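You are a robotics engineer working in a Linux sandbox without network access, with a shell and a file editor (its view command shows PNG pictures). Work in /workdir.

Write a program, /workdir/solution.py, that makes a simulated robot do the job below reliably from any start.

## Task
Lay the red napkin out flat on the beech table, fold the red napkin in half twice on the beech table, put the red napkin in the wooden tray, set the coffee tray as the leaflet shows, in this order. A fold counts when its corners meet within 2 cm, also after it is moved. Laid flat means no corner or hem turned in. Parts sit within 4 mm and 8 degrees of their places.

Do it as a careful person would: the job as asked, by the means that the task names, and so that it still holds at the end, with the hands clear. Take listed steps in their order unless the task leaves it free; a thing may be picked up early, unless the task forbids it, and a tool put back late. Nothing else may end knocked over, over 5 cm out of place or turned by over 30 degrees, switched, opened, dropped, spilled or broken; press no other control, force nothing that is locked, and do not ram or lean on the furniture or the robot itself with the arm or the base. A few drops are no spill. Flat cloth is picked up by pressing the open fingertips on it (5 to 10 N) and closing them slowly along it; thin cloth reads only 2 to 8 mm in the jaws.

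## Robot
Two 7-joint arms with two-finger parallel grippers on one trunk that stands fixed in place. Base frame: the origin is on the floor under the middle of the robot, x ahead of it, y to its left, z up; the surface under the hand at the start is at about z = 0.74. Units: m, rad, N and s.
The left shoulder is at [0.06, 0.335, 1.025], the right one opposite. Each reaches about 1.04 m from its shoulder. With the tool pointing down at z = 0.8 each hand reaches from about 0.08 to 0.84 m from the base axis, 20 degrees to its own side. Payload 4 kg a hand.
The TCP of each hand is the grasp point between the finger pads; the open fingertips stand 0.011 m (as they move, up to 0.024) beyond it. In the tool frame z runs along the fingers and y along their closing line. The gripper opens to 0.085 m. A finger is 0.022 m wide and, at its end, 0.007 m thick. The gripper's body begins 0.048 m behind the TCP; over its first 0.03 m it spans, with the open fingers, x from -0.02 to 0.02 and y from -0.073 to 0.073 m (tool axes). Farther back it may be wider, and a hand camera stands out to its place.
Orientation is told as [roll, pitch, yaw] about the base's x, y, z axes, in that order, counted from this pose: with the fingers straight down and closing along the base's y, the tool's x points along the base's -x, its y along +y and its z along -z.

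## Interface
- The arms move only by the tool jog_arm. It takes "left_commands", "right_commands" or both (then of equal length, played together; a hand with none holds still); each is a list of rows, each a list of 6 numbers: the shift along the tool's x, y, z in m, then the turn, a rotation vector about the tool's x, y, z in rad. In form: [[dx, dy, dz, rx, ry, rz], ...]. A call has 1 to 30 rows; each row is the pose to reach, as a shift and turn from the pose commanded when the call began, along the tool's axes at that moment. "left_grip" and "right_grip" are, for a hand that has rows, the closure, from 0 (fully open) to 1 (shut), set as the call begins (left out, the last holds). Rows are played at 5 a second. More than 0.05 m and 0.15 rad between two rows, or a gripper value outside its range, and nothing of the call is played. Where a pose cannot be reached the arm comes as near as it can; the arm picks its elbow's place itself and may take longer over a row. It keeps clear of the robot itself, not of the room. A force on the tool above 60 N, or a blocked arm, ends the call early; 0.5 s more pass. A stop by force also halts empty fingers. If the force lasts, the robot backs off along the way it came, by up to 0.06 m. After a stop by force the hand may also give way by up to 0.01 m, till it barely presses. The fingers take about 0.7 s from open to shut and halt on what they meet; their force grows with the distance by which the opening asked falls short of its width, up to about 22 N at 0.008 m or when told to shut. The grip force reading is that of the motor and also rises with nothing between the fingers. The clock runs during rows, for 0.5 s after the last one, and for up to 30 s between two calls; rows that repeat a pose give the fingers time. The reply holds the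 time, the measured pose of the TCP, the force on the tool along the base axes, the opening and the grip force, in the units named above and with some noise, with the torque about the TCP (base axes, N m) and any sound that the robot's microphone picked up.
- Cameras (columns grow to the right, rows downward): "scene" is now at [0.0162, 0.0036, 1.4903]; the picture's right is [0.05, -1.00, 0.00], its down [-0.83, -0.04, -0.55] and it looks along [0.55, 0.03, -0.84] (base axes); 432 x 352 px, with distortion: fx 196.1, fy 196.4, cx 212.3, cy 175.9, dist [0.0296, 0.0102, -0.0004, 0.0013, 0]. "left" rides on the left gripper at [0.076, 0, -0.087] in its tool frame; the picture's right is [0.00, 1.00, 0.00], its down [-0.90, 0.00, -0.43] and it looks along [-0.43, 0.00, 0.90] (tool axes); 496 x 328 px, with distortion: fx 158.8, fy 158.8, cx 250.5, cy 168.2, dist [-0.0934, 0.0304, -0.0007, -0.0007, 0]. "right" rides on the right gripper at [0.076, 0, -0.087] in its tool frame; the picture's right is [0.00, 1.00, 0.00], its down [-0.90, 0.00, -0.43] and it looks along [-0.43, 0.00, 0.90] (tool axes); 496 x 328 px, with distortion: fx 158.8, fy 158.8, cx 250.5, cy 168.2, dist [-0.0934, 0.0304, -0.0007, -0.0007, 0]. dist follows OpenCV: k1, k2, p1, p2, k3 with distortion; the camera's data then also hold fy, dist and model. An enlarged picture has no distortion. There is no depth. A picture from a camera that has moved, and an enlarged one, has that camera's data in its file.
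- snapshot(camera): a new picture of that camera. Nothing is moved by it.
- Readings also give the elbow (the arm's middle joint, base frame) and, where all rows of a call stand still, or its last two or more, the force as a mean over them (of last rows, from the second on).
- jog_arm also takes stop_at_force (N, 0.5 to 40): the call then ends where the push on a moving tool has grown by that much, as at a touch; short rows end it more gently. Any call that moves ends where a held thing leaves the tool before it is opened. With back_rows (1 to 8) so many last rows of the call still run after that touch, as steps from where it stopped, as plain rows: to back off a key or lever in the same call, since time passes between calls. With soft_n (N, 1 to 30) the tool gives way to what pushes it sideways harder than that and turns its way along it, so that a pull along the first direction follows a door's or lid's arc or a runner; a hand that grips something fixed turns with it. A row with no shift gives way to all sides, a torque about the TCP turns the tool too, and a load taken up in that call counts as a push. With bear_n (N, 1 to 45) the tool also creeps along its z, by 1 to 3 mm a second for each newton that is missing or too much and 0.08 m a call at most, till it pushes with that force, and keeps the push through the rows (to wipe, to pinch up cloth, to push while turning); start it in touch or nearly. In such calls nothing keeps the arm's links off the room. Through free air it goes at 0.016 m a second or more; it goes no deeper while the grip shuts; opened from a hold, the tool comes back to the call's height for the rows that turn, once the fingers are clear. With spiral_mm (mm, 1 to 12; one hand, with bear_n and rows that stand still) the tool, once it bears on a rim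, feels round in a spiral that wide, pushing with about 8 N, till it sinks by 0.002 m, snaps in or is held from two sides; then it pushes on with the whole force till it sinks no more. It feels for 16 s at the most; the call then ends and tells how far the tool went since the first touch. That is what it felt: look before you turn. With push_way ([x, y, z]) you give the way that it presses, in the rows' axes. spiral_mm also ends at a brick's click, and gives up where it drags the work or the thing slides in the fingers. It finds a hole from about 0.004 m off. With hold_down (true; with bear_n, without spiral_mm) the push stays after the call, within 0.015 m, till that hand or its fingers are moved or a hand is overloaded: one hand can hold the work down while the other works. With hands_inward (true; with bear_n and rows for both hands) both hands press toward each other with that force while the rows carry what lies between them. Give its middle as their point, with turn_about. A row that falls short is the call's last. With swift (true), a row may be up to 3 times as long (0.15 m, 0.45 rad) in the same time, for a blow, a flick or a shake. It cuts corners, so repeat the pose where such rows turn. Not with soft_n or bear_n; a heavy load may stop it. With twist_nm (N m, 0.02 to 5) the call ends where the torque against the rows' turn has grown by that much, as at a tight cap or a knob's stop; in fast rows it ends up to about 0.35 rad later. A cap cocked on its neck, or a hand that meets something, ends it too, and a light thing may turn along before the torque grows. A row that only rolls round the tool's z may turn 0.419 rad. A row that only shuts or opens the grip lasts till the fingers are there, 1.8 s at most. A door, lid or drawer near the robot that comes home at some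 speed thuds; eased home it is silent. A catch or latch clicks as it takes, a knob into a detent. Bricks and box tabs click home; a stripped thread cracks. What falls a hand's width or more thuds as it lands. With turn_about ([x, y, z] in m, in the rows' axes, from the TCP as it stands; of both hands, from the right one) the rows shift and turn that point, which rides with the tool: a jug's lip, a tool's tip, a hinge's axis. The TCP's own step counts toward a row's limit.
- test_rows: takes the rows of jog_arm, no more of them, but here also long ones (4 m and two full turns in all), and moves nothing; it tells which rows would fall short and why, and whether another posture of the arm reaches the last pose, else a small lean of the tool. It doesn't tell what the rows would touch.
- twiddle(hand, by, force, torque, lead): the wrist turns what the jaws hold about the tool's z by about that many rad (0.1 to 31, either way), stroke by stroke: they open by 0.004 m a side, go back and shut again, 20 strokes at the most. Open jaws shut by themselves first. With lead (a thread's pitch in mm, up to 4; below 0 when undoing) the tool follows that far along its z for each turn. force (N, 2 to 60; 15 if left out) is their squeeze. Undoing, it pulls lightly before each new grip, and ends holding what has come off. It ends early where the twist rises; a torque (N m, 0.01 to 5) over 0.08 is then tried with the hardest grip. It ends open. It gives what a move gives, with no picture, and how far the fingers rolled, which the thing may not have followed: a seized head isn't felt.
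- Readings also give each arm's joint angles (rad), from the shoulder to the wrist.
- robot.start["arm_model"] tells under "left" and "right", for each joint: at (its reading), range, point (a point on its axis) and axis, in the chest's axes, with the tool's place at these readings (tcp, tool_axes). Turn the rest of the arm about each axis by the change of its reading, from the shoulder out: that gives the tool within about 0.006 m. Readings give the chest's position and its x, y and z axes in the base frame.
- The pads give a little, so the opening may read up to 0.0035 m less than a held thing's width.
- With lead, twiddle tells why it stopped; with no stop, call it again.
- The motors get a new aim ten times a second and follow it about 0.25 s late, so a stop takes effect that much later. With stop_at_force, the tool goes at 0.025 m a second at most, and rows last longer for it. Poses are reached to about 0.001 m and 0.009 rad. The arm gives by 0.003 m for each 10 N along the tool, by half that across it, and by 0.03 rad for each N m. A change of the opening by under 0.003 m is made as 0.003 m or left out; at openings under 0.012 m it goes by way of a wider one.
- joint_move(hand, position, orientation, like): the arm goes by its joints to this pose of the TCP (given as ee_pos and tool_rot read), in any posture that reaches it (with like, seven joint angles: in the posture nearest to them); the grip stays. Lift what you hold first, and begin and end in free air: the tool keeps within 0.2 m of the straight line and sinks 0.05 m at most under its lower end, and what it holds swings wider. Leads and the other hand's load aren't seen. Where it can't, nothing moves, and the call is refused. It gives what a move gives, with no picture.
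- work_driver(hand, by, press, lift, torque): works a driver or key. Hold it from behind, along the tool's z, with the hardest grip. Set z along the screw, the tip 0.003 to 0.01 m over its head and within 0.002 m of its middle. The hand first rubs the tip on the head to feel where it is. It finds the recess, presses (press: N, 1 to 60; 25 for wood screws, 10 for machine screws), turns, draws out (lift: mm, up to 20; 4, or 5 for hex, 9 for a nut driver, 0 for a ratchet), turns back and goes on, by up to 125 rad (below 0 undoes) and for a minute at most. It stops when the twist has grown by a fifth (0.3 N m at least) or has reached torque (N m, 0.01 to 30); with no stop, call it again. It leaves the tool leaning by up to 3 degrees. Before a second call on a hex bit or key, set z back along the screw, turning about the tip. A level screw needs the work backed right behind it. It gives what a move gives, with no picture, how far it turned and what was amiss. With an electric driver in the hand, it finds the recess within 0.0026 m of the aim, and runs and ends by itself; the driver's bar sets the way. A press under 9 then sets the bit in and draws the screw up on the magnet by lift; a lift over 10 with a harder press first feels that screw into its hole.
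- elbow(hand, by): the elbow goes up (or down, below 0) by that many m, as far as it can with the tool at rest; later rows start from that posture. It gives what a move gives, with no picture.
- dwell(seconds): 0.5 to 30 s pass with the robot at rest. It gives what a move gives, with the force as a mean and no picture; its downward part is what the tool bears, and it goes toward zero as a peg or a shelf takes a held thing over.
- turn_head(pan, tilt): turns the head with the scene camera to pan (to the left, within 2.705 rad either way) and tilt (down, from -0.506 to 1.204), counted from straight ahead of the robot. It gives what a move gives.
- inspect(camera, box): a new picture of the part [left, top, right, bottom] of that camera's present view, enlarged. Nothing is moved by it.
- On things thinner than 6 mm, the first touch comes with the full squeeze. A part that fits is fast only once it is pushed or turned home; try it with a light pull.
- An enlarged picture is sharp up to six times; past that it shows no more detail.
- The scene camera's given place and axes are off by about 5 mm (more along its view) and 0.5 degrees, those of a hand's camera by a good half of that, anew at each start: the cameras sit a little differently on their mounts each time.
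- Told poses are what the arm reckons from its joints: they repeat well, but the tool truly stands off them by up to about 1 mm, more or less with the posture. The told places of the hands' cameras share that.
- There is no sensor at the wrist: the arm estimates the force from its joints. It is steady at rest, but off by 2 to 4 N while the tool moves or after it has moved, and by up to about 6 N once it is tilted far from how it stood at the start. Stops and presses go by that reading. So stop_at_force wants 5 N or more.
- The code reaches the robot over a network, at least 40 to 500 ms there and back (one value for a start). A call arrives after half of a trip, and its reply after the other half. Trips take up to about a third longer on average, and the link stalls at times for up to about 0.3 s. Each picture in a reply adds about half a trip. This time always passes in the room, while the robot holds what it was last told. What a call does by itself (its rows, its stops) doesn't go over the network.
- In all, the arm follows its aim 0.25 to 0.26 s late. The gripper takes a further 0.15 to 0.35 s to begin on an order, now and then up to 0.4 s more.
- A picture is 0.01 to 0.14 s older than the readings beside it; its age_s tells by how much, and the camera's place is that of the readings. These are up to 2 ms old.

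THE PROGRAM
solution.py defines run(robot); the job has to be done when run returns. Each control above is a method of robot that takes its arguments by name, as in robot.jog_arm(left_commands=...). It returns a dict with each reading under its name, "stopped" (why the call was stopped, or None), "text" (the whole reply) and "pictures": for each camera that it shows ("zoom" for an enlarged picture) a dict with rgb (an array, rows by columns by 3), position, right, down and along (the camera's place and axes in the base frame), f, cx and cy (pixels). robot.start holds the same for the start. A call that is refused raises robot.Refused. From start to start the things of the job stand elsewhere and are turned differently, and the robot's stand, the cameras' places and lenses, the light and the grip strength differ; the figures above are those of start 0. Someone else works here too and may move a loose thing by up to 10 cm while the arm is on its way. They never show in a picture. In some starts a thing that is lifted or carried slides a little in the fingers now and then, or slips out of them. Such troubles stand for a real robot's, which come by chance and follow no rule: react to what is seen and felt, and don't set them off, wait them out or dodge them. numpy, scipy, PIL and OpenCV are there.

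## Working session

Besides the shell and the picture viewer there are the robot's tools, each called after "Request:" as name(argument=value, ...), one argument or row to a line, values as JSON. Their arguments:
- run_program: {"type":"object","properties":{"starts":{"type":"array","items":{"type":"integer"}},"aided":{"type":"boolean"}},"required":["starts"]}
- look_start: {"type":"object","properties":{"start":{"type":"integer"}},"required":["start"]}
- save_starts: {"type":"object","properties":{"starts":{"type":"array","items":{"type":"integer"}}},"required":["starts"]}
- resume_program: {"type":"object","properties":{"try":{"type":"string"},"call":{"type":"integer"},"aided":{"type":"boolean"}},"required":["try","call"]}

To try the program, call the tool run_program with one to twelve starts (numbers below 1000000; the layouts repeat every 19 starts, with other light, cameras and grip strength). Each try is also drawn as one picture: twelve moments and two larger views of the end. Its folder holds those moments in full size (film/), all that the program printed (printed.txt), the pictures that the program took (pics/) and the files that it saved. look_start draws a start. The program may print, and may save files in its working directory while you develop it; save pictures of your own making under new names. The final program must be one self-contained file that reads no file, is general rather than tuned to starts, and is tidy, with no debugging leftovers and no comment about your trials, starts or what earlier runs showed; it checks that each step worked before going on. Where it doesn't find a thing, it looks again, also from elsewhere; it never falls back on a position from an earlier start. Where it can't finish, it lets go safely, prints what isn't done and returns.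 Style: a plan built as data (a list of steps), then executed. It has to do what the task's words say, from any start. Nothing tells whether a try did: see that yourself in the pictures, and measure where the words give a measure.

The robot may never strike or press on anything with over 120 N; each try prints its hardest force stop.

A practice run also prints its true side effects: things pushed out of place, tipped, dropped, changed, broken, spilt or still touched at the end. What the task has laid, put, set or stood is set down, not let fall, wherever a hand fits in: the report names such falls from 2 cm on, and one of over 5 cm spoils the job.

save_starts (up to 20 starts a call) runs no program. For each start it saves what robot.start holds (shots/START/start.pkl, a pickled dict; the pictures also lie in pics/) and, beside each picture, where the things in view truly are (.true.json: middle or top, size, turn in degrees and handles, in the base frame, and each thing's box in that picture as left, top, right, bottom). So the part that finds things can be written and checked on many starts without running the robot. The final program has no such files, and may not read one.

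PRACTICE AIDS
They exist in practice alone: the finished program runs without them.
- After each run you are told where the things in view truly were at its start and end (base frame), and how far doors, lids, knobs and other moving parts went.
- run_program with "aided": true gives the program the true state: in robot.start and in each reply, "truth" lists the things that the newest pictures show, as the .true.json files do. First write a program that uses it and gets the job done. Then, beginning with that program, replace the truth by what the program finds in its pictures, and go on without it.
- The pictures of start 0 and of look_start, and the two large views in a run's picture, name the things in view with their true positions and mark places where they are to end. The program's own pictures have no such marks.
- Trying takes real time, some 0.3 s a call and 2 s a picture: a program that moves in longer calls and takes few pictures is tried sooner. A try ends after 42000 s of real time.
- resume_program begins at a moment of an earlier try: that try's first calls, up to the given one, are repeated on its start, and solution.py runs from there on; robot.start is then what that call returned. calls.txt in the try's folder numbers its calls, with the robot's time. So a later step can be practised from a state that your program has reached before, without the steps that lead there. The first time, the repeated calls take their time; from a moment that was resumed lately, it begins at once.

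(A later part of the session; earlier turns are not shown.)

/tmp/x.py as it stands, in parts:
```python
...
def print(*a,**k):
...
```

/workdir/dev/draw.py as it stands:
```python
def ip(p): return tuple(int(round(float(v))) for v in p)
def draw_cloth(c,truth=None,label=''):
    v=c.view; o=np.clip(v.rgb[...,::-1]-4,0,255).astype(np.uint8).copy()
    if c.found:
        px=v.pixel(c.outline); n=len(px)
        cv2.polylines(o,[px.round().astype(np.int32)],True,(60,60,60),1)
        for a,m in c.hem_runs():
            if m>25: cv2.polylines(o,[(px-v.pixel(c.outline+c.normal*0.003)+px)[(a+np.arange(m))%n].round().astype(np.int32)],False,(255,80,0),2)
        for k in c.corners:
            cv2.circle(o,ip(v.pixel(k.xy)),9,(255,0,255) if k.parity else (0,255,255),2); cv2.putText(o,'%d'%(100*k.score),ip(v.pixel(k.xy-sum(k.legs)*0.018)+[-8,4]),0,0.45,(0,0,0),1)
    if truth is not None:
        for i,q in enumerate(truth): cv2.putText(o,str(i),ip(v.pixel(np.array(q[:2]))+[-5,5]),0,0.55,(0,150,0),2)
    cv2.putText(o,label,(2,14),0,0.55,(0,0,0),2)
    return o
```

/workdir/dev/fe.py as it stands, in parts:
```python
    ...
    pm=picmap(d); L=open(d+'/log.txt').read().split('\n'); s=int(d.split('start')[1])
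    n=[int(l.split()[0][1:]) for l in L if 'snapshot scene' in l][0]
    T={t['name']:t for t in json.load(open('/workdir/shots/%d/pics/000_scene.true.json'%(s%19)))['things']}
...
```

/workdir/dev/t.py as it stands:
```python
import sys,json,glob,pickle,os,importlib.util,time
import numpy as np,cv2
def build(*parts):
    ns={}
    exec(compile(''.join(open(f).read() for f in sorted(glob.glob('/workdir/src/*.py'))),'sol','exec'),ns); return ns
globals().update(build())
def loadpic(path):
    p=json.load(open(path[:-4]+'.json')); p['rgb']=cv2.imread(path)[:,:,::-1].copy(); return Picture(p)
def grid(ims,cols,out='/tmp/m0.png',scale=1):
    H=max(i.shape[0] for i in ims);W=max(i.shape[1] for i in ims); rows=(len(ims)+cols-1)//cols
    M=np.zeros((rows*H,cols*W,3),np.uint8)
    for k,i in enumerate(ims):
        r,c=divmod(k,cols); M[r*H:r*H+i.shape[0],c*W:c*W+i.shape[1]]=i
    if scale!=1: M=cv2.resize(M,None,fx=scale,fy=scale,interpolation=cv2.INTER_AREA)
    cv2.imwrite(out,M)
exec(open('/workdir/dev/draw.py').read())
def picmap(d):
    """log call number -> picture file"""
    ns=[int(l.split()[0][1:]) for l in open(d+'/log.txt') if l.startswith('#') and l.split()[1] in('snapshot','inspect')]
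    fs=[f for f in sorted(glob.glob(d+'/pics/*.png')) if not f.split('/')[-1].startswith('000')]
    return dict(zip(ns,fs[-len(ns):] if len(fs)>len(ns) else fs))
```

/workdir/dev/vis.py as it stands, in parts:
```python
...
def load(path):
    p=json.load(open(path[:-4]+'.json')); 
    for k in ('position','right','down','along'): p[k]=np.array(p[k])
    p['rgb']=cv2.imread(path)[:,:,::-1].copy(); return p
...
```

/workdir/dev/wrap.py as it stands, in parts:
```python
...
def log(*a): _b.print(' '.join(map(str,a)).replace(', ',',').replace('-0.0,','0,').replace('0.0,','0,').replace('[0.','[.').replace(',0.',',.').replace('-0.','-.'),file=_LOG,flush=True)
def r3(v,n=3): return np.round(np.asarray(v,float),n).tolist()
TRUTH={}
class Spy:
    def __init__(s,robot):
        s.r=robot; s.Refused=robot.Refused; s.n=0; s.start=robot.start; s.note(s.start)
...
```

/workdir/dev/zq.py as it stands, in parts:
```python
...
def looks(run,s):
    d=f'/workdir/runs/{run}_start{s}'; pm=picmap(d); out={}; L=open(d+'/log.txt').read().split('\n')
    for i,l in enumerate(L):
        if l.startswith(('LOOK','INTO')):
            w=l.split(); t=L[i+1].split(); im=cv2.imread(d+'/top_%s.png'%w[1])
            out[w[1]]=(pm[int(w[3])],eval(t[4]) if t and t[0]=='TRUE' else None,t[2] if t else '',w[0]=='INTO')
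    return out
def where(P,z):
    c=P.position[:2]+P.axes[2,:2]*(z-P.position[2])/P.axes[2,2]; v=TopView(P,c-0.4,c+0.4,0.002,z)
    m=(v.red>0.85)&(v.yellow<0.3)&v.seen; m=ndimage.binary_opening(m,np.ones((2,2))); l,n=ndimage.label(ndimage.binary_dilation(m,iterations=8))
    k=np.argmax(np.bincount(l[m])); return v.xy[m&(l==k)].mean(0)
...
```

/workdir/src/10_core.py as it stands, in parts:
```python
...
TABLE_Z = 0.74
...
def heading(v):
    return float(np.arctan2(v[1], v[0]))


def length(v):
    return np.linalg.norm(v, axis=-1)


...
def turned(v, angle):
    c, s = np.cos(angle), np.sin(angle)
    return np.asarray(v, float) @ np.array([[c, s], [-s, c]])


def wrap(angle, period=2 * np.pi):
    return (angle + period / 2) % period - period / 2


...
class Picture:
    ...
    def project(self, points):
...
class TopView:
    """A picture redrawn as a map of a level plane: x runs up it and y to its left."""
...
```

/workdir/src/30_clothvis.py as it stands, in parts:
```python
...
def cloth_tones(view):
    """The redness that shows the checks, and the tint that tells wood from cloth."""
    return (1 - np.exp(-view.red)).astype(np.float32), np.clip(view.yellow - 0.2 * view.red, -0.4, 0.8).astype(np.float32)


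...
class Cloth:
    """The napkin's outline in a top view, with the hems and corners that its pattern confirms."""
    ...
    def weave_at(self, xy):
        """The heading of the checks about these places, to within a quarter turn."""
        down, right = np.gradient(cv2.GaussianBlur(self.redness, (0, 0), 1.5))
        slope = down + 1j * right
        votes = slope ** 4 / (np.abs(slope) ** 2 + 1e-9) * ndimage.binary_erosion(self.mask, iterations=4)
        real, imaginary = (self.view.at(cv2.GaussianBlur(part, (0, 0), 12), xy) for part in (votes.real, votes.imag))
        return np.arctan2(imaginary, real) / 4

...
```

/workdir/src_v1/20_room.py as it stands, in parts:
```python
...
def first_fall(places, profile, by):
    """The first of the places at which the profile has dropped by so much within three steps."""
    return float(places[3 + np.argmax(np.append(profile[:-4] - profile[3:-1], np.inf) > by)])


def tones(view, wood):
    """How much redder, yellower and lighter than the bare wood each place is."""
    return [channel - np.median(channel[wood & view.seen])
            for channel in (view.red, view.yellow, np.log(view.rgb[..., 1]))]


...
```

```bash
cd /workdir; for d in runs/02[3-9]_* runs/03[014-9]_*; do echo "== $d: $(sed -n '/^def body/,$p' $d/solution.py | tail -n +2 | tr '\n' ' ' | cut -c1-420)"; cut -c1-150 $d/printed.txt | head -12; done 2>/dev/null | cut -c1-480
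```

```text
== runs/023_start33:     job.tray_shift=np.array([0,0.10])     fold_again(job); print('fold2',apart())     try: put_away(job)     except StepFailed as e: print(e)     print('tray',apart())     return_wooden_tray(job); look_into_tray(job); print('end',apart()) 
fold2 [1, 10, 15, 16, 24, 25]
tray [2, 3, 12, 13, 15, 15]
end [2, 3, 11, 13, 14, 15]
== runs/024_start33:     rig=job.rig     drag(job,np.array([0.352,0.09]),0.018*Y,5,'A')     drag(job,np.array([0.31,0.10]),0.012*Y,5,'B')     drag(job,np.array([0.352,0.10]),-0.012*Y,5,'C') 
Aa [[283, 128, 8], [285, 138, 3], [283, 154, 2], [283, 153, 1]] gaps 0.0 20.1 25
Ab [[283, 128, 8], [285, 138, 3], [283, 154, 2], [283, 153, 1]] gaps 0.0 20.1 25
Ba [[284, 141, 6], [287, 148, 5], [285, 164, 3], [285, 162, 1]] gaps 0.0 20.1 23
Bb [[285, 140, 8], [287, 148, 3], [285, 164, 2], [286, 162, 1]] gaps 0.0 20.1 23
Ca [[285, 140, 8], [287, 148, 3], [285, 164, 2], [286, 162, 1]] gaps 0.0 20.1 23
Cb [[285, 140, 8], [287, 148, 3], [285, 164, 2], [286, 162, 1]] gaps 0.0 20.1 23
== runs/025_start33:     rig=job.rig; h='left'; line=unit(np.pi/2+0.015); yaw=np.pi+0.015     rig.aim[h][5]=np.pi     peek(job,'B',(h,))     tips=np.array([0.356,-0.107]); radius=0.1015; crease=tips+radius*line     P=[fingertips_at(crease + part * radius * line, z, yaw, lean * line) for part, z, lean in FOLD_ARC]     lead_left(job,P[:3],speed=0.12,rest=1); peek(job,'C',(h,))     lead_left(job,P[3:],speed=0.12,rest=1); peek(job,'D',(h,)) 
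B [[297, -140, 1], [301, -140, 1], [283, 148, 2], [283, 147, 1]] gaps 5.6 20.1 288
C [[308, -44, 84], [306, -41, 88], [283, 154, 2], [283, 153, 1]] gaps 3.6 20.1 199
D [[292, 66, 34], [296, 67, 35], [283, 154, 2], [283, 153, 1]] gaps 3.6 20.1 88
E [[280, 85, 34], [281, 113, 33], [283, 154, 2], [283, 153, 1]] gaps 50.5 20.1 69
F [[279, 119, 10], [280, 128, 3], [283, 155, 2], [283, 153, 1]] gaps 50.5 20.1 36
G [[279, 119, 10], [280, 128, 3], [283, 155, 2], [283, 153, 1]] gaps 50.5 20.1 36
H [[281, 130, 7], [277, 131, 2], [283, 155, 2], [283, 153, 1]] gaps 0.0 20.1 25
== runs/026_start33:     rig=job.rig; h='left'; line=unit(np.pi/2+0.015); yaw=np.pi+0.015     rig.aim[h][5]=np.pi     tips=np.array([0.356,-0.107]); radius=0.1015; crease=tips+radius*line     ARC=[(-1.0,0.775,0.0),(-0.75,0.812,0.0),(-0.4,0.832,0.1),(0.0,0.838,0.25),(0.4,0.828,0.45),(0.8,0.79,0.65),(1.0,0.757,0.8)]     P=[fingertips_at(crease + part * radius * line, z, yaw, lean * line) for part, z, lean in ARC]     lead_left(job,P,speed=
D [[293, 69, 30], [295, 71, 31], [283, 150, 2], [283, 149, 1]] gaps 3.6 85.1 81
W D0 0.0119..0.1239 = 0.1119 ptp 0.1288
W D1 0.0130..0.1498 = 0.1368 ptp 0.1477
W D2 0.0093..0.1473 = 0.1380 ptp 0.1512
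D3 [[284, 54, 15], [289, 53, 22], [283, 150, 2], [283, 149, 1]] gaps 3.6 85.1 97
W E 0.0063..0.1557 = 0.1494 ptp 0.1637
G [[282, 43, 5], [280, 45, 20], [283, 150, 2], [283, 149, 1]] gaps 50.5 85.1 107
W G 0.0050..0.1540 = 0.1490 ptp 0.1635
H [[282, 43, 5], [280, 45, 20], [283, 150, 2], [283, 149, 1]] gaps 0.0 85.1 107
[0.14537726 0.15888274 0.14726112 0.15275198] 0.0069282218199584085
== runs/027_start33:     rig=job.rig; h='left'; line=unit(np.pi/2+0.015); yaw=np.pi+0.015     rig.aim[h][5]=np.pi     tips=np.array([0.356,-0.107]); radius=0.1015; crease=tips+radius*line     ARC=[(-1.0,0.775,0.0),(-0.75,0.812,0.0),(-0.4,0.832,0.1),(0.0,0.838,0.25),(0.4,0.828,0.45),(0.8,0.79,0.65),(1.0,0.757,0.8)]     P=[fingertips_at(crease + part * radius * line, z, yaw, lean * line) for part, z, lean in ARC]     lead_left(job,P,speed=
D [[293, 69, 31], [295, 71, 32], [283, 150, 2], [283, 149, 1]] gaps 3.6 85.1 81
W D0 0.0063..0.1560 = 0.1497 ptp 0.1512
W D1 0.0093..0.1567 = 0.1474 ptp 0.1488
W D2 0.0203..0.1577 = 0.1373 ptp 0.1413
D3 [[292, 101, 34], [295, 102, 35], [283, 151, 2], [283, 149, 1]] gaps 3.6 85.1 50
W E 0.0202..0.1610 = 0.1408 ptp 0.1420
E [[280, 118, 33], [281, 147, 34], [283, 151, 2], [283, 149, 1]] gaps 50.5 85.1 33
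G [[279, 154, 9], [280, 163, 3], [282, 151, 2], [283, 149, 1]] gaps 50.5 85.1 14
W G 0.0201..0.1615 = 0.1414 ptp 0.1421
H [[279, 154, 9], [280, 163, 3], [282, 151, 2], [283, 149, 1]] gaps 0.0 85.1 14
[0.15023747 0.14954508 0.14721757 0.1473497 ] 0.008063840706386667
== runs/028_start33:     job.top_stripes=np.array([-0.0146,-0.015])     for f in (fold_again,put_away):         try: f(job)         except StepFailed as e: print(e)         print(apart()) 
[1, 2, 2, 8, 9, 10]
the napkin does not lie folded in the wooden tray
[6, 9, 13, 19, 27, 32]
== runs/029_start33:     rig=job.rig; h='left'; rig.aim[h][5]=3.12     peek(job,'A',(h,))     tray=job.room.things['wooden tray']; tray.centre=np.array([0.375,0.388]); line=unit(np.pi/2-0.02); tips=np.array([0.296,0.113])     straight = heading(tray.centre - tips)     travel = straight + np.clip(wrap(tray.yaw + np.pi / 4 - straight, np.pi / 2), -0.25, 0.35)     end, yaw = tray.centre + 0.055 * unit(travel + 0.15), travel + np.pi / 4     
A [[278, 114, 38], [284, 113, 9], [290, 124, 1], [289, 117, 2]] gaps 3.3 85.1 15
B [[289, 285, 83], [292, 277, 54], [301, 273, 38], [299, 276, 45]] gaps 2.6 85.1 16
C [[391, 457, 50], [395, 449, 20], [395, 443, 5], [402, 446, 13]] gaps 3.3 85.1 15
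D [[424, 468, 20], [417, 460, 6], [395, 447, 6], [406, 449, 10]] gaps 47.9 85.1 35
E [[424, 468, 20], [417, 460, 6], [395, 447, 6], [406, 449, 10]] gaps 47.9 85.1 35
F [[441, 471, 6], [419, 461, 6], [415, 453, 6], [420, 453, 6]] gaps 0.0 85.1 31
== runs/030_start33:     rig=job.rig; h='left'; rig.aim[h][5]=3.12     tray=job.room.things['wooden tray']; tray.centre=np.array([0.375,0.388]); line=unit(np.pi/2-0.02)     tips=scoop2(job,np.array([0.2964,0.159]),line,LEAN,FORCE); peek(job,'A',(h,))     straight = heading(tray.centre - tips)     travel = straight + np.clip(wrap(tray.yaw + np.pi / 4 - straight, np.pi / 2), -0.25, 0.35)     end, yaw = tray.centre + 0.055 * unit(travel + 0
A [[284, 112, 31], [300, 113, 12], [283, 114, 6], [285, 114, 1]] gaps 4.3 85.1 17
C [[392, 452, 43], [399, 431, 26], [395, 452, 18], [395, 449, 12]] gaps 4.0 85.1 22
E [[419, 461, 24], [420, 444, 9], [417, 456, 8], [416, 455, 6]] gaps 47.9 85.1 17
F [[441, 464, 8], [426, 445, 6], [423, 457, 7], [423, 456, 6]] gaps 0.0 85.1 24
along [50. 31. 31. 31.]
== runs/031_start33:     rig=job.rig; h='left'; rig.aim[h][5]=3.12     tray=job.room.things['wooden tray']; tray.centre=np.array([0.375,0.388]); line=unit(np.pi/2-0.0)     fwd=turned(line,-np.pi/2)     tips=scoop2(job,np.array([0.4315,0.128]),fwd,heading(line),LEAN,FORCE); peek(job,'A',(h,))     straight = heading(tray.centre - tips)     travel = straight + np.clip(wrap(tray.yaw + np.pi / 4 - straight, np.pi / 2), -0.3, 0.3)     end, yaw
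0 [[281, 150, 10], [283, 160, 5], [283, 152, 3], [283, 151, 1]] gaps 54.5 85.1 10
A [[280, 156, 11], [277, 160, 6], [279, 154, 3], [279, 153, 1]] gaps 7.9 85.1 7
travel 1.911159008984176 [0.34909798 0.43651892]
B [[332, 196, 5], [328, 198, 2], [334, 193, 2], [335, 193, 1]] gaps 4.3 85.1 8
C [[277, 359, 11], [273, 359, 7], [279, 356, 7], [282, 355, 6]] gaps 4.3 85.1 9
E [[277, 360, 11], [273, 360, 7], [278, 358, 7], [281, 356, 6]] gaps 48.5 85.1 8
F [[277, 360, 12], [273, 360, 7], [278, 358, 7], [281, 356, 6]] gaps 0.0 85.1 8
== runs/034_start33:     rig=job.rig; PEEK[0]=1; job.top_stripes=np.array([-0.0146,0.006])     for h in HANDS: rig.dash({h:rig.aim[h]},{h:FULL_GAP})     for f in (fold_again,put_away):         try: f(job); print(f.__name__,'ok',apart())         except StepFailed as e: print(e,apart()) 
rel25 [[285, -153, 1], [285, -155, 4], [291, -158, 7], [292, -149, 16]] gaps 0.0 50.5 9
fold_again ok [2, 6, 7, 9, 15, 16]
put_away ok [2, 2, 4, 5, 6, 8]
== runs/035_start33:     rig=job.rig; PEEK[0]=1; job.top_stripes=np.array([-0.0146,0.006])     for h in HANDS: rig.dash({h:rig.aim[h]},{h:FULL_GAP})     for f in (fold_again,put_away):         try: f(job); print(f.__name__,'ok',apart())         except StepFailed as e: print(e,apart()) 
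rel26 [[284, -155, 1], [284, -156, 3], [291, -162, 7], [286, -151, 14]] gaps 0.0 50.5 12
ironed29 [[284, -155, 1], [284, -156, 3], [291, -162, 6], [286, -151, 13]] gaps 0.0 0.0 12
fold_again ok [1, 4, 5, 9, 9, 12]
put_away ok [2, 5, 7, 14, 16, 18]
== runs/036_start33:     rig=job.rig; PEEK[0]=1; job.top_stripes=np.array([-0.0146,0.006])     for h in HANDS: rig.dash({h:rig.aim[h]},{h:FULL_GAP})     for f in (fold_again,put_away):         try: f(job); print(f.__name__,'ok',apart())         except StepFailed as e: print(e,apart()) 
rel25 [[285, -148, 1], [285, -150, 2], [298, -165, 5], [294, -149, 8]] gaps 0.0 50.5 21
ironed28 [[285, -148, 1], [285, -150, 2], [298, -165, 3], [293, -149, 7]] gaps 0.0 0.0 21
rel29 [[285, -148, 1], [285, -150, 2], [298, -165, 3], [293, -149, 7]] gaps 0.0 0.0 21
ironed32 [[285, -148, 1], [285, -150, 2], [298, -165, 3], [293, -149, 7]] gaps 0.0 0.0 21
fold_again ok [2, 8, 8, 15, 19, 21]
rel55 [[296, 315, 7], [295, 316, 10], [304, 307, 14], [301, 335, 12]] gaps 47.9 0.0 28
ironed58 [[299, 323, 8], [298, 324, 10], [308, 317, 13], [305, 356, 11]] gaps 0.0 0.0 39
the napkin does not lie folded in the wooden tray [1, 10, 12, 32, 33, 39]
== runs/037_start33:     side_tow(job) 
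A [[0, -1], [7, -7], [4, 5]] z [1, 3, 5, 14] gap 4.0 max 12
B [[-2, 8], [3, 1], [2, 15]] z [1, 2, 3, 6] gap 4.0 max 15
C [[2, 16], [5, 13], [7, 28]] z [7, 7, 10, 15] gap 4.0 max 28
D [[1, 16], [4, 12], [5, 27]] z [7, 7, 9, 13] gap 45.9 max 27
== runs/038_start33:     corner_tow(job,CC,unit(np.pi/4),0.048,depth=0.056) 
A [[-1, -1], [7, -7], [2, 3]] z [1, 3, 4, 12] gap 4.0 max 11
B [[1, -1], [10, 2], [-1, 5]] z [1, 3, 4, 11] gap 2.6 max 11
C [[1, -1], [8, 4], [-4, 6]] z [8, 10, 11, 17] gap 3.3 max 12
D [[1, -1], [8, 4], [-4, 7]] z [8, 10, 11, 17] gap 56.1 max 12
== runs/039_start33:     rig=job.rig; PEEK[0]=1; job.top_stripes=np.array([-0.0146,0.006])     for h in HANDS: rig.dash({h:rig.aim[h]},{h:FULL_GAP})     for f in (fold_again,put_away):         try: f(job); print(f.__name__,'ok',apart(),(1000*(C3()[1:,:2]-C3()[0,:2])).round().tolist())         except StepFailed as e: print(e,apart(),(1000*(C3()[1:,:2]-C3()[0,:2])).round().tolist()) 
fold_again ok [2, 2, 4, 10, 12, 14] [[0.0, -2.0], [0.0, 2.0], [0.0, 13.0]]
the napkin does not lie folded in the wooden tray [1, 13, 13, 16, 21, 22] [[1.0, 0.0], [4.0, 13.0], [-12.0, 18.0]]
```

```bash
cd /workdir; cat > dev/ly.py <<'E'
"""per-layer corner offsets (along the way, toward the near side, up) from the bottom layer's corner"""
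import sys; exec(open('/workdir/dev/t.py').read())
exec(open('/workdir/dev/zq.py').read().split("if __name__")[0].split('read())',1)[1])
for d in sorted(glob.glob('/workdir/runs/%s_*'%sys.argv[1])):
    s=d.split('start')[1]
    if sys.argv[2:] and s not in sys.argv[2:]: continue
    order=None; last=None
    for tag,(f,C,op,tray) in looks(sys.argv[1],s).items():
        if C is None: continue
        C=np.array(C); m=max(length((p-q)[:2]) for p,q in itertools.combinations(C,2))
        if float(op)>0.9:
            c=C[:,:2]-C[:,:2].mean(0); order=[int(np.argmax(c@v)) for v in((1,-1),(-1,-1),(-1,1),(1,1))]
        elif order and m<0.065 and (last is None or np.abs(C-last).max()>0.002):
            P=loadpic(f); z=0.747 if tray else 0.742; c=where(P,z); v=TopView(P,c-0.13,c+0.13,0.001,z)
            K=Cloth.__new__(Cloth); K.view=v; K.redness=cloth_tones(v)[0]; K.mask=length(v.xy-c)<0.06
            w=float(K.weave_at(c[None])[0]); dg=heading(C[:,:2].mean(0)-c)+np.pi/4; w=dg+wrap(w-dg,np.pi/2)
            D=C[order]-C[order[0]]; D[:,:2]=turned(D[:,:2],-w)*(1,-1); last=C
            print(s,tag,'tray ' if tray else 'table',*['%3d %3d %3d |'%tuple((1000*q).round()) for q in D[1:]],'max',int(1000*m),'3d',int(1000*max(length(p-q) for p,q in itertools.combinations(C,2))),'head %.0f'%np.degrees(w))
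E
python3 dev/ly.py 040
```

```text
20 19 table   1   1   1 |   2  -5   2 | -18   2  17 | max 20 3d 25 head -92
20 21 tray    2  -2   0 |   6 -23 -10 | -11 -23  -3 | max 25 3d 25 head -28
24 08 table   3   2   1 |   6  -2   7 | -15  -6  23 | max 21 3d 29 head -90
24 18 table  -1  -1   2 |  -2   3   7 |  -7   4   7 | max 8 3d 10 head -91
24 20 tray   -1  -3   5 |  -4  -5   6 | -17  -6   6 | max 18 3d 18 head -72
27 09 table   0  -4   1 | -14  -6  29 | -22  -1  25 | max 22 3d 33 head -92
27 11 tray   -3  -3   1 |   0 -10  12 | -15  -4  10 | max 16 3d 18 head -71
29 14 table   4   0   2 |   9 -10  -4 |  -8   3  17 | max 21 3d 29 head -91
29 16 tray    0  -1   2 |   5  -9   1 | -18   2  15 | max 24 3d 28 head -80
35 11 table   2   2   0 |  27  -7   9 | -29   3   6 | max 57 3d 57 head -97
41 08 table  -2  -1   2 |   2  -5   7 |  -7  -2   6 | max 9 3d 9 head -90
41 10 tray   -2  -4   1 |  -4 -14   7 | -13 -12   6 | max 17 3d 18 head -79
45 09 table   4  -1   0 |   6  -4   2 |   2  -1   7 | max 7 3d 7 head -89
45 11 tray    4   0   0 |   2  -5   2 |  -2   0   7 | max 6 3d 9 head -60
```

```bash
cd /workdir; python3 - <<'E'
exec(open('dev/t.py').read())
ims=[]
for s,tag in((20,'19'),(24,'08'),(27,'09'),(29,'14'),(41,'08'),(45,'09')):
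    d='runs/040_start%d'%s; pm=picmap(d); L=open(d+'/log.txt').read().split('\n')
    i=[k for k,l in enumerate(L) if l.startswith('LOOK '+tag)][0]; C=np.array(eval(L[i+1].split()[4])).mean(0)
    n=int(L[i].split()[3]); a=loadpic(pm[n]); p=a.project(C+(0.06,0.05,0)).astype(int)
    im=a.rgb[max(p[1]-100,0):p[1]+100,max(p[0]-100,0):p[0]+100,::-1]; ims.append(cv2.resize(im,(440,440),interpolation=cv2.INTER_CUBIC)); print(a.rgb.shape,a.focal)
grid(ims,3)
E
ls runs/040_start41/film; python3 -c "
import cv2; print(cv2.imread('/workdir/runs/040_start41/film/'+__import__('os').listdir('/workdir/runs/040_start41/film')[0]).shape)"; sed -n '/^def move_folded/,/^def put_away/p' old/src_021/45_fold.py
```

```text
(349, 432, 3) [555.6 555.6]
(349, 432, 3) [590.1 590.1]
(349, 432, 3) [552.3 552.3]
(349, 432, 3) [556.8 556.8]
(349, 432, 3) [568.7 568.7]
(349, 432, 3) [553.8 553.8]
00_0s.png
01_22s.png
02_43s.png
03_71s.png
04_92s.png
05_120s.png
06_142s.png
07_179s.png
08_214s.png
09_264s.png
10_312s.png
11_376s.png
(400, 640, 3)
def move_folded(job, find_place):
    """Lift the folded napkin, which lets its layers hang true, and lay it down at a place."""
    rig = job.rig
    forward = scoop_up(job)
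    spot, yaw = rig.aim["left"][:2].copy(), rig.aim["left"][5]
    follow(job, [{"left": fingertips_at(spot - back * forward, z, yaw)} for back, z in ((0.03, 0.82), (0.06, 0.905))],
           speed=0.15, rest=1)
    centre, way, floor = find_place()
    yaw += wrap(heading(way) - heading(forward))
    follow(job, [{"left": within_reach("left", fingertips_at(centre + along * way, z, yaw))} for along, z in
                 ((-0.16, 0.905), (-0.15, 0.85), (-0.08, 0.815), (-0.02, 0.785), (0.025, floor + 0.007))],
           speed=0.12, spin=0.5, rest=1)
    rig.stay(["left"], rows=2, bear_n=4)
    for gap in (0.018, 0.036, 0.054):
        rig.move({"left": shifted(rig.aim["left"], xy=0.009 * way)}, {"left": gap}, speed=0.025, go_on=True, bear_n=4)
    rig.move({"left": shifted(rig.aim["left"], 0.1)}, speed=0.12, go_on=True)


def square_up(job):
    move_folded(job, lambda: (np.array([job.room.front + 0.17, job.strip_middle()]), FORWARD, TABLE_Z))
    look_at_napkin(job)


def put_away(job):
```

View /tmp/m0.png

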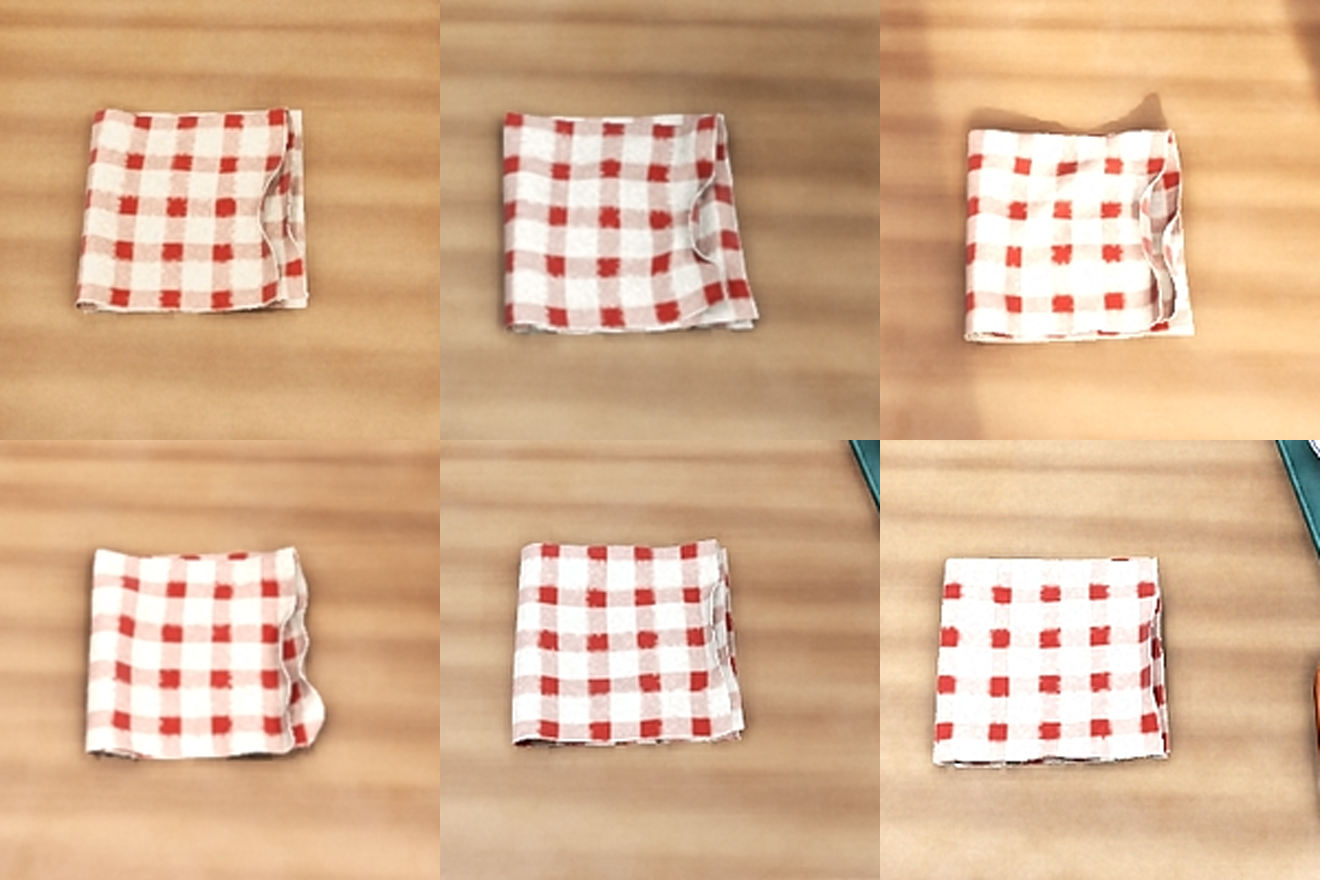

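```bash
cd /workdir; for d in runs/01[7-9]_* runs/02[0-2]_*; do echo "== $d: $(sed -n '/^def \(body\|run\)/,$p' $d/solution.py | tail -n 14 | tr '\n' ' ' | tr -s ' ' | cut -c1-500)"; cut -c1-200 $d/printed.txt | head -10; done 2>/dev/null | cut -c1-560; for d in runs/016_*; do echo $d $(cut -c1-250 $d/printed.txt); done
```

```text
== runs/017_start33:  log('END',_time.time()) def body(job): rig=job.rig fold_once(job); print('half at call',rig.robot.n); peek(job,'A',()) L,R,line,w=strip(); yaw=heading(w) edges={'right':R+0.014*w,'left':R+0.134*w}; yaws={'right':yaw,'left':yaw+np.pi}; leans={'right':-0.06*w,'left':0.06*w} tips=scoop(job,None,edges,dict.fromkeys(HANDS,-line),yaws,leans); peek(job,'B',HANDS) half=length(L-R)/2-0.046 def two(s,z,lean): return {h:fingertips_at(tips[h]+(half+s)*line,z,yaws[h],leans[h]+lean*line) for h in HANDS} foll
half at call 14
A [[286, -150, 1], [286, -150, 3], [283, 146, 2], [283, 145, 1]] gaps 20.1 20.1 296
B [[292, -105, 3], [295, -105, 4], [282, 146, 2], [283, 145, 1]] gaps 1.7 3.3 251
C [[290, -3, 89], [293, -2, 91], [282, 146, 2], [283, 145, 1]] gaps 1.7 3.3 149
D [[289, 93, 14], [292, 94, 16], [282, 146, 2], [283, 145, 1]] gaps 1.7 3.3 53
E [[289, 79, 21], [290, 90, 7], [283, 148, 7], [285, 148, 1]] gaps 29.7 30.0 69
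F [[286, 128, 18], [290, 115, 17], [288, 160, 2], [288, 160, 1]] gaps 29.7 30.0 45
G [[286, 128, 18], [290, 115, 17], [288, 160, 2], [288, 160, 1]] gaps 29.7 30.0 45
== runs/018_start33:  yaw=np.pi/2+wrap(heading(out),np.pi) if yaw is None else yaw if yaw<0.8: yaw+=np.pi tip=scoop(job,cloth,{'left':edge},{'left':out},{'left':yaw},{'left':np.zeros(2)},inner=inner)['left']; peek(job,tag+'1',('left',)) follow(job,[{'left':fingertips_at(tip-b*out,z,yaw)} for b,z in((0.02,0.80),(0.06,0.875))],speed=0.15,rest=1); peek(job,tag+'2',()) yaw+=wrap(heading(way)-heading(out)) follow(job,[{'left':within_reach('left',fingertips_at(centre+a*way,z,yaw))} for a,z in((-0.16,0.875),(-0.15,0.85),(-
H1 [[289, 135, 18], [292, 122, 15], [289, 168, 2], [290, 167, 1]] gaps 5.0 30.0 46
H2 [[291, 134, 50], [297, 133, 38], [286, 106, 14], [299, 96, 10]] gaps 4.0 30.0 38
H3 [[305, 85, 21], [309, 100, 16], [295, 122, 1], [313, 110, 0]] gaps 4.0 30.0 38
H4 [[306, 78, 22], [310, 91, 17], [297, 115, 1], [314, 102, 0]] gaps 54.5 30.0 38
T1 [[303, 85, 20], [308, 98, 18], [293, 122, 2], [311, 109, 0]] gaps 6.9 30.0 38
T2 [[299, 86, 52], [304, 86, 41], [307, 49, 15], [325, 56, 21]] gaps 4.3 30.0 39
T3 [[317, 458, 28], [323, 468, 26], [316, 495, 17], [329, 472, 6]] gaps 4.3 30.0 37
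T4 [[316, 452, 25], [322, 462, 22], [316, 488, 6], [330, 472, 5]] gaps 54.5 30.0 35
== runs/019_start33:  rig.move({'left':shifted(rig.aim['left'],0.1)},speed=0.12,go_on=True); peek(job,tag+'4',('left',)) def body(job): rig=job.rig L,R,line,w=strip(); yaw=heading(w)+np.pi; h='left' tip=scoop(job,None,{h:R+0.074*w},{h:-line},{h:yaw},{h:np.zeros(2)})[h]; peek(job,'B',(h,)) half=length(L-R)/2-0.046 def one(s,z,lean): return {h:fingertips_at(tip+(half+s)*line,z,yaw,lean*line)} follow(job,[one(-0.08,0.785,0),one(-0.04,0.82,0.1),one(0,0.83,0.25)],speed=0.12,rest=1); peek(job,'C',(h,),True) follow(job,[on
B [[325, -135, 8], [318, -138, 4], [283, 148, 2], [283, 147, 1]] gaps 2.3 20.1 288
C [[326, -25, 111], [307, -27, 108], [283, 148, 2], [283, 147, 1]] gaps 2.3 20.1 178
D [[325, 88, 48], [303, 92, 49], [283, 149, 2], [283, 147, 1]] gaps 2.3 20.1 74
E [[299, 115, 38], [292, 119, 45], [283, 149, 2], [283, 147, 1]] gaps 50.5 20.1 37
F [[297, 137, 10], [291, 149, 7], [283, 149, 2], [283, 147, 1]] gaps 50.5 20.1 18
G [[297, 137, 10], [291, 149, 7], [283, 149, 2], [283, 147, 1]] gaps 50.5 20.1 18
== runs/020_start33:  peek(job,tag+'3',('left',)) rig.stay(['left'],rows=2,bear_n=4) for gap in (0.018,0.036,0.054): rig.move({'left':shifted(rig.aim['left'],xy=(0.009-back)*way)},{'left':gap},speed=0.025,go_on=True,bear_n=4) rig.move({'left':shifted(rig.aim['left'],0.1)},speed=0.12,go_on=True); peek(job,tag+'4',('left',)) def iron(job,edge,line,yaw,tag,z=0.749): rig=job.rig; h='left' rig.dash({h:fingertips_at(edge-0.062*line,0.81,yaw)},{h:0.0}) rig.move({h:[fingertips_at(edge-0.062*line,z,yaw),fingertips_at(edge-0.
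I1 [[289, 149, 3], [288, 154, 2], [283, 149, 2], [283, 148, 1]] gaps 0.0 20.1 7
I2 [[289, 149, 3], [288, 154, 2], [283, 149, 2], [283, 148, 1]] gaps 0.0 20.1 7
I3 [[290, 149, 3], [288, 154, 2], [283, 149, 2], [283, 147, 1]] gaps 0.0 20.1 8
T1 [[284, 146, 4], [282, 154, 2], [279, 149, 2], [279, 147, 1]] gaps 7.9 20.1 8
T2 [[276, 129, 48], [284, 126, 24], [299, 92, 21], [308, 92, 17]] gaps 2.6 20.1 48
T3 [[317, 469, 7], [328, 486, 6], [314, 483, 6], [378, 471, 6]] gaps 2.6 20.1 65
T4 [[316, 467, 7], [328, 484, 6], [314, 481, 6], [377, 468, 6]] gaps 53.5 20.1 64
== runs/021_start33:  last=np.pi/2+ty+0.3 end=c+0.058*unit(last) mid=end-0.2*unit(last) print('path',r3(tip),r3(mid),r3(end)) follow(job,[{h:fingertips_at(tip+0.03*left,z-0.01,yaw-0.15)},{h:fingertips_at(mid,z,yaw+last-diag)}],speed=0.1,spin=0.5,rest=1); peek(job,tag+'2',(h,)) yaw+=last-diag follow(job,[{h:fingertips_at(end-0.1*unit(last),z,yaw)}],speed=0.1,rest=1); peek(job,tag+'3',(h,)) follow(job,[{h:fingertips_at(end-0.04*unit(last),z-0.015,yaw)},{h:fingertips_at(end,0.756,yaw)}],speed=0.1,rest=1); peek(job,tag+
T1 [[291, 107, 12], [288, 107, 4], [285, 106, 6], [284, 107, 0]] gaps 6.3 20.1 7
path [0.306, 0.104] [0.385, 0.246] [0.371, 0.446]
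T2 [[375, 257, 58], [373, 259, 50], [371, 261, 52], [369, 262, 44]] gaps 5.0 20.1 7
T3 [[368, 356, 58], [366, 358, 50], [363, 360, 52], [362, 362, 44]] gaps 5.0 20.1 8
T4 [[361, 456, 24], [359, 458, 16], [357, 460, 18], [355, 461, 10]] gaps 5.0 20.1 7
T5 [[381, 481, 9], [380, 485, 6], [371, 478, 9], [372, 481, 6]] gaps 54.1 20.1 11
T6 [[381, 481, 9], [380, 485, 6], [371, 478, 9], [372, 481, 6]] gaps 54.1 20.1 11
== runs/022_start33:  rig.move({'left':shifted(rig.aim['left'],0.1)},speed=0.12,go_on=True); peek(job,tag+'4',('left',)) def iron(job,edge,line,yaw,tag,z=0.749): rig=job.rig; h='left' rig.dash({h:fingertips_at(edge-0.062*line,0.81,yaw)},{h:0.0}) rig.move({h:[fingertips_at(edge-0.062*line,z,yaw),fingertips_at(edge-0.014*line,z,yaw)]},speed=0.08,rest=1); peek(job,tag+'1',(h,)) rig.stay([h],rows=5,bear_n=8); peek(job,tag+'2',(h,)) rig.move({h:shifted(rig.aim[h],0.1)},speed=0.15); peek(job,tag+'3',(h,)) def body(job): j
^^^^^^^^^^^^^^^^^^^^^^^^^^^^
  File "solution.py", line 2091, in iron
    rig.move({h:[fingertips_at(edge-0.062*line,z,yaw),fingertips_at(edge-0.014*line,z,yaw)]},speed=0.08,rest=1); peek(job,tag+'1',(h,))
                                                                                                                          ~~~^~~~
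TypeError: unsupported operand type(s) for +: 'float' and 'str'

runs/016_start19 time up
runs/016_start21 flat 274 0.99; fold1 [2, 7]; fold2 (0.072, 0.008) True 23; time up
runs/016_start22 time up
runs/016_start23 time up
runs/016_start25 flat 108 0.96; the first fold is not true; flat 265 0.99; fold1 [3, 8]; fold2 (0.064, 0.016) True 49; time up
runs/016_start26 time up
runs/016_start28 flat 167 0.96; fold1 [13, 28]; fold2 (0.072, 0.0245) False 51; square 35; tray 29;
runs/016_start30 time up
runs/016_start31 flat 238 0.97; fold1 [6, 18]; fold2 (0.072, 0.0245) True 74; square 76; tray 75; the wooden tray is not to be seen; time up
runs/016_start33 flat 120 0.99; the first fold is not true; time up
runs/016_start34 flat 198 0.97; fold1 [2, 6]; fold2 (0.072, 0.008) True 19; square 18; tray 29;
runs/016_start37 time up
```

```bash
cd /workdir; cat > dev/fe2.py <<'E'
exec(open('/workdir/dev/t.py').read())
ims=[]
for a in sys.argv[1:]:
    d='/workdir/runs/'+a; pm=picmap(d); L=open(d+'/log.txt').read().split('\n')
    n=[int(l.split()[0][1:]) for l in L if 'snapshot scene' in l][0]; P=loadpic(pm[n])
    v=TopView(P,(0.1,-0.75),(0.36,0.72),0.002,TABLE_Z); ims.append(np.clip(v.rgb[...,::-1]-4,0,255).astype(np.uint8).copy()); cv2.putText(ims[-1],a,(2,12),0,0.45,(0,0,0),1)
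    v=TopView(P,(0.1,-0.8),(0.9,0.72),0.004,TABLE_Z); x,y=v.xy[...,0],v.xy[...,1]; r,ye,li=tones(v,(x>0.28)&(x<0.62)&(np.abs(y)<0.55)); near=(x[:,0]<0.285)&(x[:,0]>0.18)
    print(a); 
    for c in(li,ye,r): print(' '.join('%4d'%q for q in 100*np.median(c[near][:,np.abs(y[0])<0.5],axis=1)))
print(' '.join('%4d'%q for q in 1000*x[near,0]))
grid(ims,2)
E
python3 dev/fe2.py 040_start32 040_start36 040_start35 040_start41 040_start27 040_start20 033_start51 033_start54
```

```text
040_start32
   3    7    9   11   13   14   11   11   10    9    5   -1   10    0   -2   -2   -8   -9   -8   -2    0    2    2    3    4    6    9
  -2   -2   -3   -4   -4   -4   -4   -4   -4   -4   -3   -5  -14  -15  -16  -17  -19  -20  -21  -22  -22  -22  -22  -22  -22  -23  -23
  -1   -2   -3   -3   -4   -4   -3   -3   -3   -3   -2   -4  -10  -13  -15  -15  -15  -15  -15  -15  -15  -15  -16  -16  -16  -16  -16
040_start36
  16   18   18   19   18   18   17   16    9    9   13    7   -1   -6   -7   -5   -3   -1    1    2    4    5    6    6    8    9   11
  -3   -4   -4   -4   -4   -3   -2    0    2   -1   -8  -10  -10  -10  -11  -13  -13  -12  -13  -14  -14  -15  -15  -15  -15  -15  -15
  -4   -5   -5   -4   -4   -4   -3   -1    0   -4   -8  -10  -11  -10   -9   -9   -9   -9  -10  -10  -10  -11  -11  -11  -11  -12  -12
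040_start35
  11   10    9    7    6   -4  -31  -39  -32  -33  -46  -48  -50  -54  -54  -53  -50  -47  -42  -39  -37  -38  -39  -37  -34  -30  -27
  -3   -3   -3   -4   -5   -4    0   -5  -13  -14  -11  -12  -13  -15  -16  -17  -16  -16  -17  -17  -18  -18  -19  -19  -19  -20  -21
  -3   -3   -2   -2   -2    0    1    0   -6   -8   -7   -8   -7   -6   -6   -7   -7   -7   -7   -8   -8   -9   -9   -9  -10  -10  -10
040_start41
  10   11   11   10   10    6   -7  -29  -49  -43  -37  -36  -39  -43  -51  -51  -50  -49  -43  -37  -33  -34  -35  -33  -29  -25  -22
  -3   -3   -3   -3   -4   -3   -1    2    5    0   -4   -6   -7   -5   -6   -7   -8   -8   -9   -9   -9  -10  -10  -11  -12  -12  -12
  -3   -4   -3   -3   -3   -2    0    4    5    1   -3   -6   -7   -5   -5   -5   -5   -4   -4   -5   -6   -6   -5   -6   -6   -7   -9
040_start27
  20   18   17   19   18   18   18   18   19   21   22   21   21   19   20   20   20   21   22   21   22   24   21    1  -23  -35  -38
  -2   -2   -1   -1   -2   -2   -2   -1   -2   -2   -3   -3   -3   -3   -3   -3   -4   -4   -4   -4   -4   -5   -3    0   -1   -8  -14
  -3   -2   -2   -3   -3   -2   -2   -3   -3   -4   -4   -4   -4   -3   -3   -3   -3   -4   -5   -5   -4   -5   -4    0    4    1   -2
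040_start20
 -21  -22  -23  -26  -24  -19  -19  -18  -15   -9   -4   -1    2    6    9   11   11    9    7   -1  -31  -56  -43  -36  -36  -36  -33
   5    6    5    4    4    3    2    1    0    0   -3   -3   -3   -3   -4   -5   -5   -5   -5   -5    0    0  -11  -14  -14  -14  -14
  17   18   18   18   19   15   10    7    4    2    1    0    0   -2   -3   -4   -4   -3   -3   -2    2    5    0   -4   -6   -5   -6
033_start51
  10   10   10    1  -22  -28  -18  -12  -19  -28  -25  -23  -25  -23  -22  -20  -17  -15  -11   -9   -8   -9   -8   -1    0  -19  -43
  -4   -4   -5   -4    0    0   -7  -12   -9  -10  -10  -13  -15  -17  -17  -17  -17  -17  -18  -18  -18  -19  -19  -20  -21  -22  -26
  -3   -3   -3   -2    1    2   -3   -9   -9   -9   -8   -9   -9  -10   -9  -10  -10  -10  -11  -12  -12  -12  -12  -13  -13  -14  -17
033_start54
   7    8    8    7    8    5   -3  -25  -49  -55  -56  -63  -65  -59  -55  -55  -54  -50  -43  -35  -33  -31  -33  -34  -32  -30  -26
  -3   -4   -4   -4   -5   -6   -4    0    6    1   -4   -6   -7   -8  -11  -12  -12  -12  -13  -14  -14  -14  -15  -16  -16  -17  -17
  -2   -3   -3   -3   -3   -2   -1    3    6    3    0   -4   -4   -3   -3   -4   -5   -5   -5   -5   -6   -7   -8   -8   -8   -8   -9
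 284  280  276  272  268  264  260  256  252  248  244  240  236  231  227  223  219  215  211  207  203  199  196  192  188  184  180
```

View /tmp/m0.png

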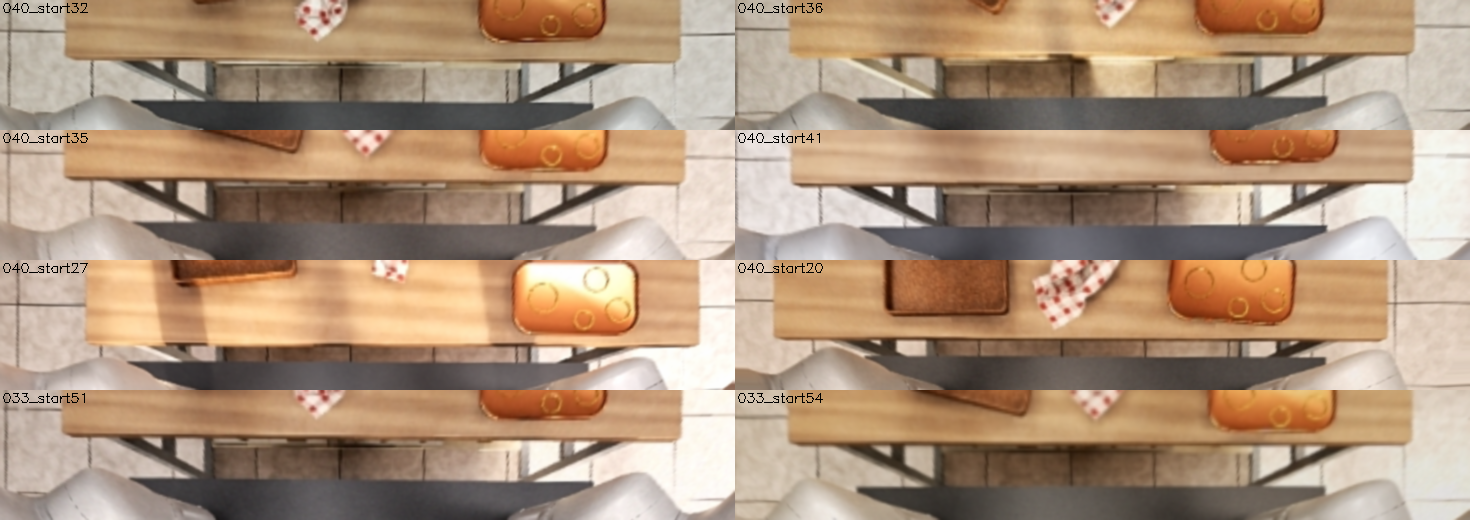

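```bash
cd /workdir; cat > dev/fe3.py <<'E'
exec(open('/workdir/dev/t.py').read())
rows=[]
def scenes():
    for d in sorted(glob.glob('/workdir/runs/*')):
        fs=[f for f in sorted(glob.glob(d+'/pics/*_scene.png'))]
        if fs and d.split('/')[-1][:3] in('040','033','032','016','015','007','005','004'): yield int(d.split('start')[1]),d[-12:],fs[1] if len(fs)>1 else fs[0]
    for d in sorted(glob.glob('/workdir/shots/*')):
        yield int(d.split('/')[-1]),d[-8:],d+'/pics/000_scene.png'
if __name__=='__main__':
  for s,name,f in scenes():
    T={t['name']:t for t in json.load(open('/workdir/shots/%d/pics/000_scene.true.json'%(s%19)))['things']}
    tf=[v for k,v in T.items() if 'table' in k][0]; tf=(tf.get('centre') or tf.get('top'))[0]-0.395
    v=TopView(loadpic(f),(0.1,-0.8),(0.9,0.72),0.004,TABLE_Z); x,y=v.xy[...,0],v.xy[...,1]; r,ye,li=tones(v,(x>0.28)&(x<0.62)&(np.abs(y)<0.55)); near=(x[:,0]<0.33)
    c=np.dstack([r/0.06,ye/0.06,li/0.15])[near][:,np.abs(y[0])<0.55]
    ch=np.median(length(c[3:]-c[:-3]),axis=1); xs=x[near,0][3:]
    inner=ch[xs>tf+0.03].max(); peak=ch[np.abs(xs-tf)<0.025].max()
    rows.append((inner,peak,[xs[np.argmax(ch>t)]-tf for t in(0.9,1.0,1.2)],name))
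  print('inner',np.sort([r[0] for r in rows])[-6:].round(2),'peak',np.sort([r[1] for r in rows])[:6].round(2),len(rows))
  E=1000*np.array([r[2] for r in rows]); print(E.mean(0),E.std(0),E.min(0),E.max(0))
E
python3 dev/fe3.py
```

```text
inner [1.36 1.36 1.42 1.44 1.54 1.6 ] peak [3.   3.11 3.11 3.14 3.14 3.36] 107
[59.41121495 29.01869159  4.8317757 ] [41.62470359 41.73928455 25.62872439] [-19. -19. -23.] [111. 111. 111.]
```

```bash
cd /workdir; sed -i 's/for t in(0.9,1.0,1.2)/for t in(2.0,2.3,2.6)/' dev/fe3.py; python3 dev/fe3.py; python3 - <<'E'
import json
for n in range(19):
    T={t['name']:t for t in json.load(open('/workdir/shots/%d/pics/000_scene.true.json'%n))['things']}
    if n<1: print([v for k,v in T.items() if 'table' in k][0])
E
```

```text
inner [1.36 1.36 1.42 1.44 1.54 1.6 ] peak [3.   3.11 3.11 3.14 3.14 3.36] 107
[-4.70093458 -5.26168224 -5.71028037] [6.67988325 6.98775491 6.89169803] [-23. -23. -23.] [13. 13.  9.]
{'name': 'beech table', 'top': [0.6, 0.03, 0.74], 'size': [1.23, 0.79], 'yaw': -90.0}
```

```bash
cd /workdir; cat > dev/fe4.py <<'E'
exec(open('/workdir/dev/fe3.py').read().split("if __name__")[0])
for s,name,f in scenes():
    T={t['name']:t for t in json.load(open('/workdir/shots/%d/pics/000_scene.true.json'%(s%19)))['things']}
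    tl=T['beech table']['top'][1]+0.615
    v=TopView(loadpic(f),(0.1,-0.8),(0.9,0.72),0.004,TABLE_Z); x,y=v.xy[...,0],v.xy[...,1]; r,ye,li=tones(v,(x>0.28)&(x<0.62)&(np.abs(y)<0.55))
    aside=y[0]>0.4; sel=(x[:,0]>0.4)&(x[:,0]<0.9)
    old=first_fall(y[0,aside][::-1],np.median(ye[sel][:,aside],axis=0)[::-1],0.12)-0.004
    c=np.dstack([r/0.06,ye/0.06,li/0.15])[sel][:,aside][:,::-1].swapaxes(0,1); ys=y[0,aside][::-1][3:]
    ch=np.median(length(c[3:]-c[:-3]),axis=1)
    rows.append((ch[ys<tl-0.03].max(),ch[np.abs(ys-tl)<0.025].max(),[old-tl,ys[np.argmax(ch>2.2)]-tl],name))
print('inner',sorted((round(float(r[0]),1),r[3]) for r in rows)[-6:],'peak',sorted((round(float(r[1]),1),r[3]) for r in rows)[:6],len(rows))
E=1000*np.array([r[2] for r in rows]); print(E.mean(0),E.std(0),E.min(0),E.max(0)); print([(r[3],np.round(r[2],3)) for r in rows if np.abs(r[2]).max()>0.03])
E
python3 dev/fe4.py
```

```text
inner [(0.6, 's/004_start9'), (0.6, 'shots/12'), (0.9, 'shots/11'), (1.0, '/040_start41'), (1.2, '/016_start22'), (4.1, 'shots/18')] peak [(1.6, '/033_start50'), (2.8, '/016_start22'), (2.8, '/033_start54'), (3.0, '/033_start40'), (3.0, '/033_start55'), (3.0, '/040_start41')] 107
[1.5046729  2.58878505] [ 7.64684754 23.77423142] [ -17. -229.] [23. 27.]
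[('shots/18', array([-0.001, -0.229]))]
```

```bash
cd /workdir; python3 - <<'E'
exec(open('dev/t.py').read())
ims=[cv2.imread('runs/040_start%s/top_%02d.png'%(s,t)) for s,ts in((49,range(7,13)),(42,range(2,10)),(41,range(13,19))) for t in ts]
grid([cv2.resize(i,None,fx=0.58,fy=0.58,interpolation=cv2.INTER_AREA) for i in ims],5)
E
```

```text
(no output)
```

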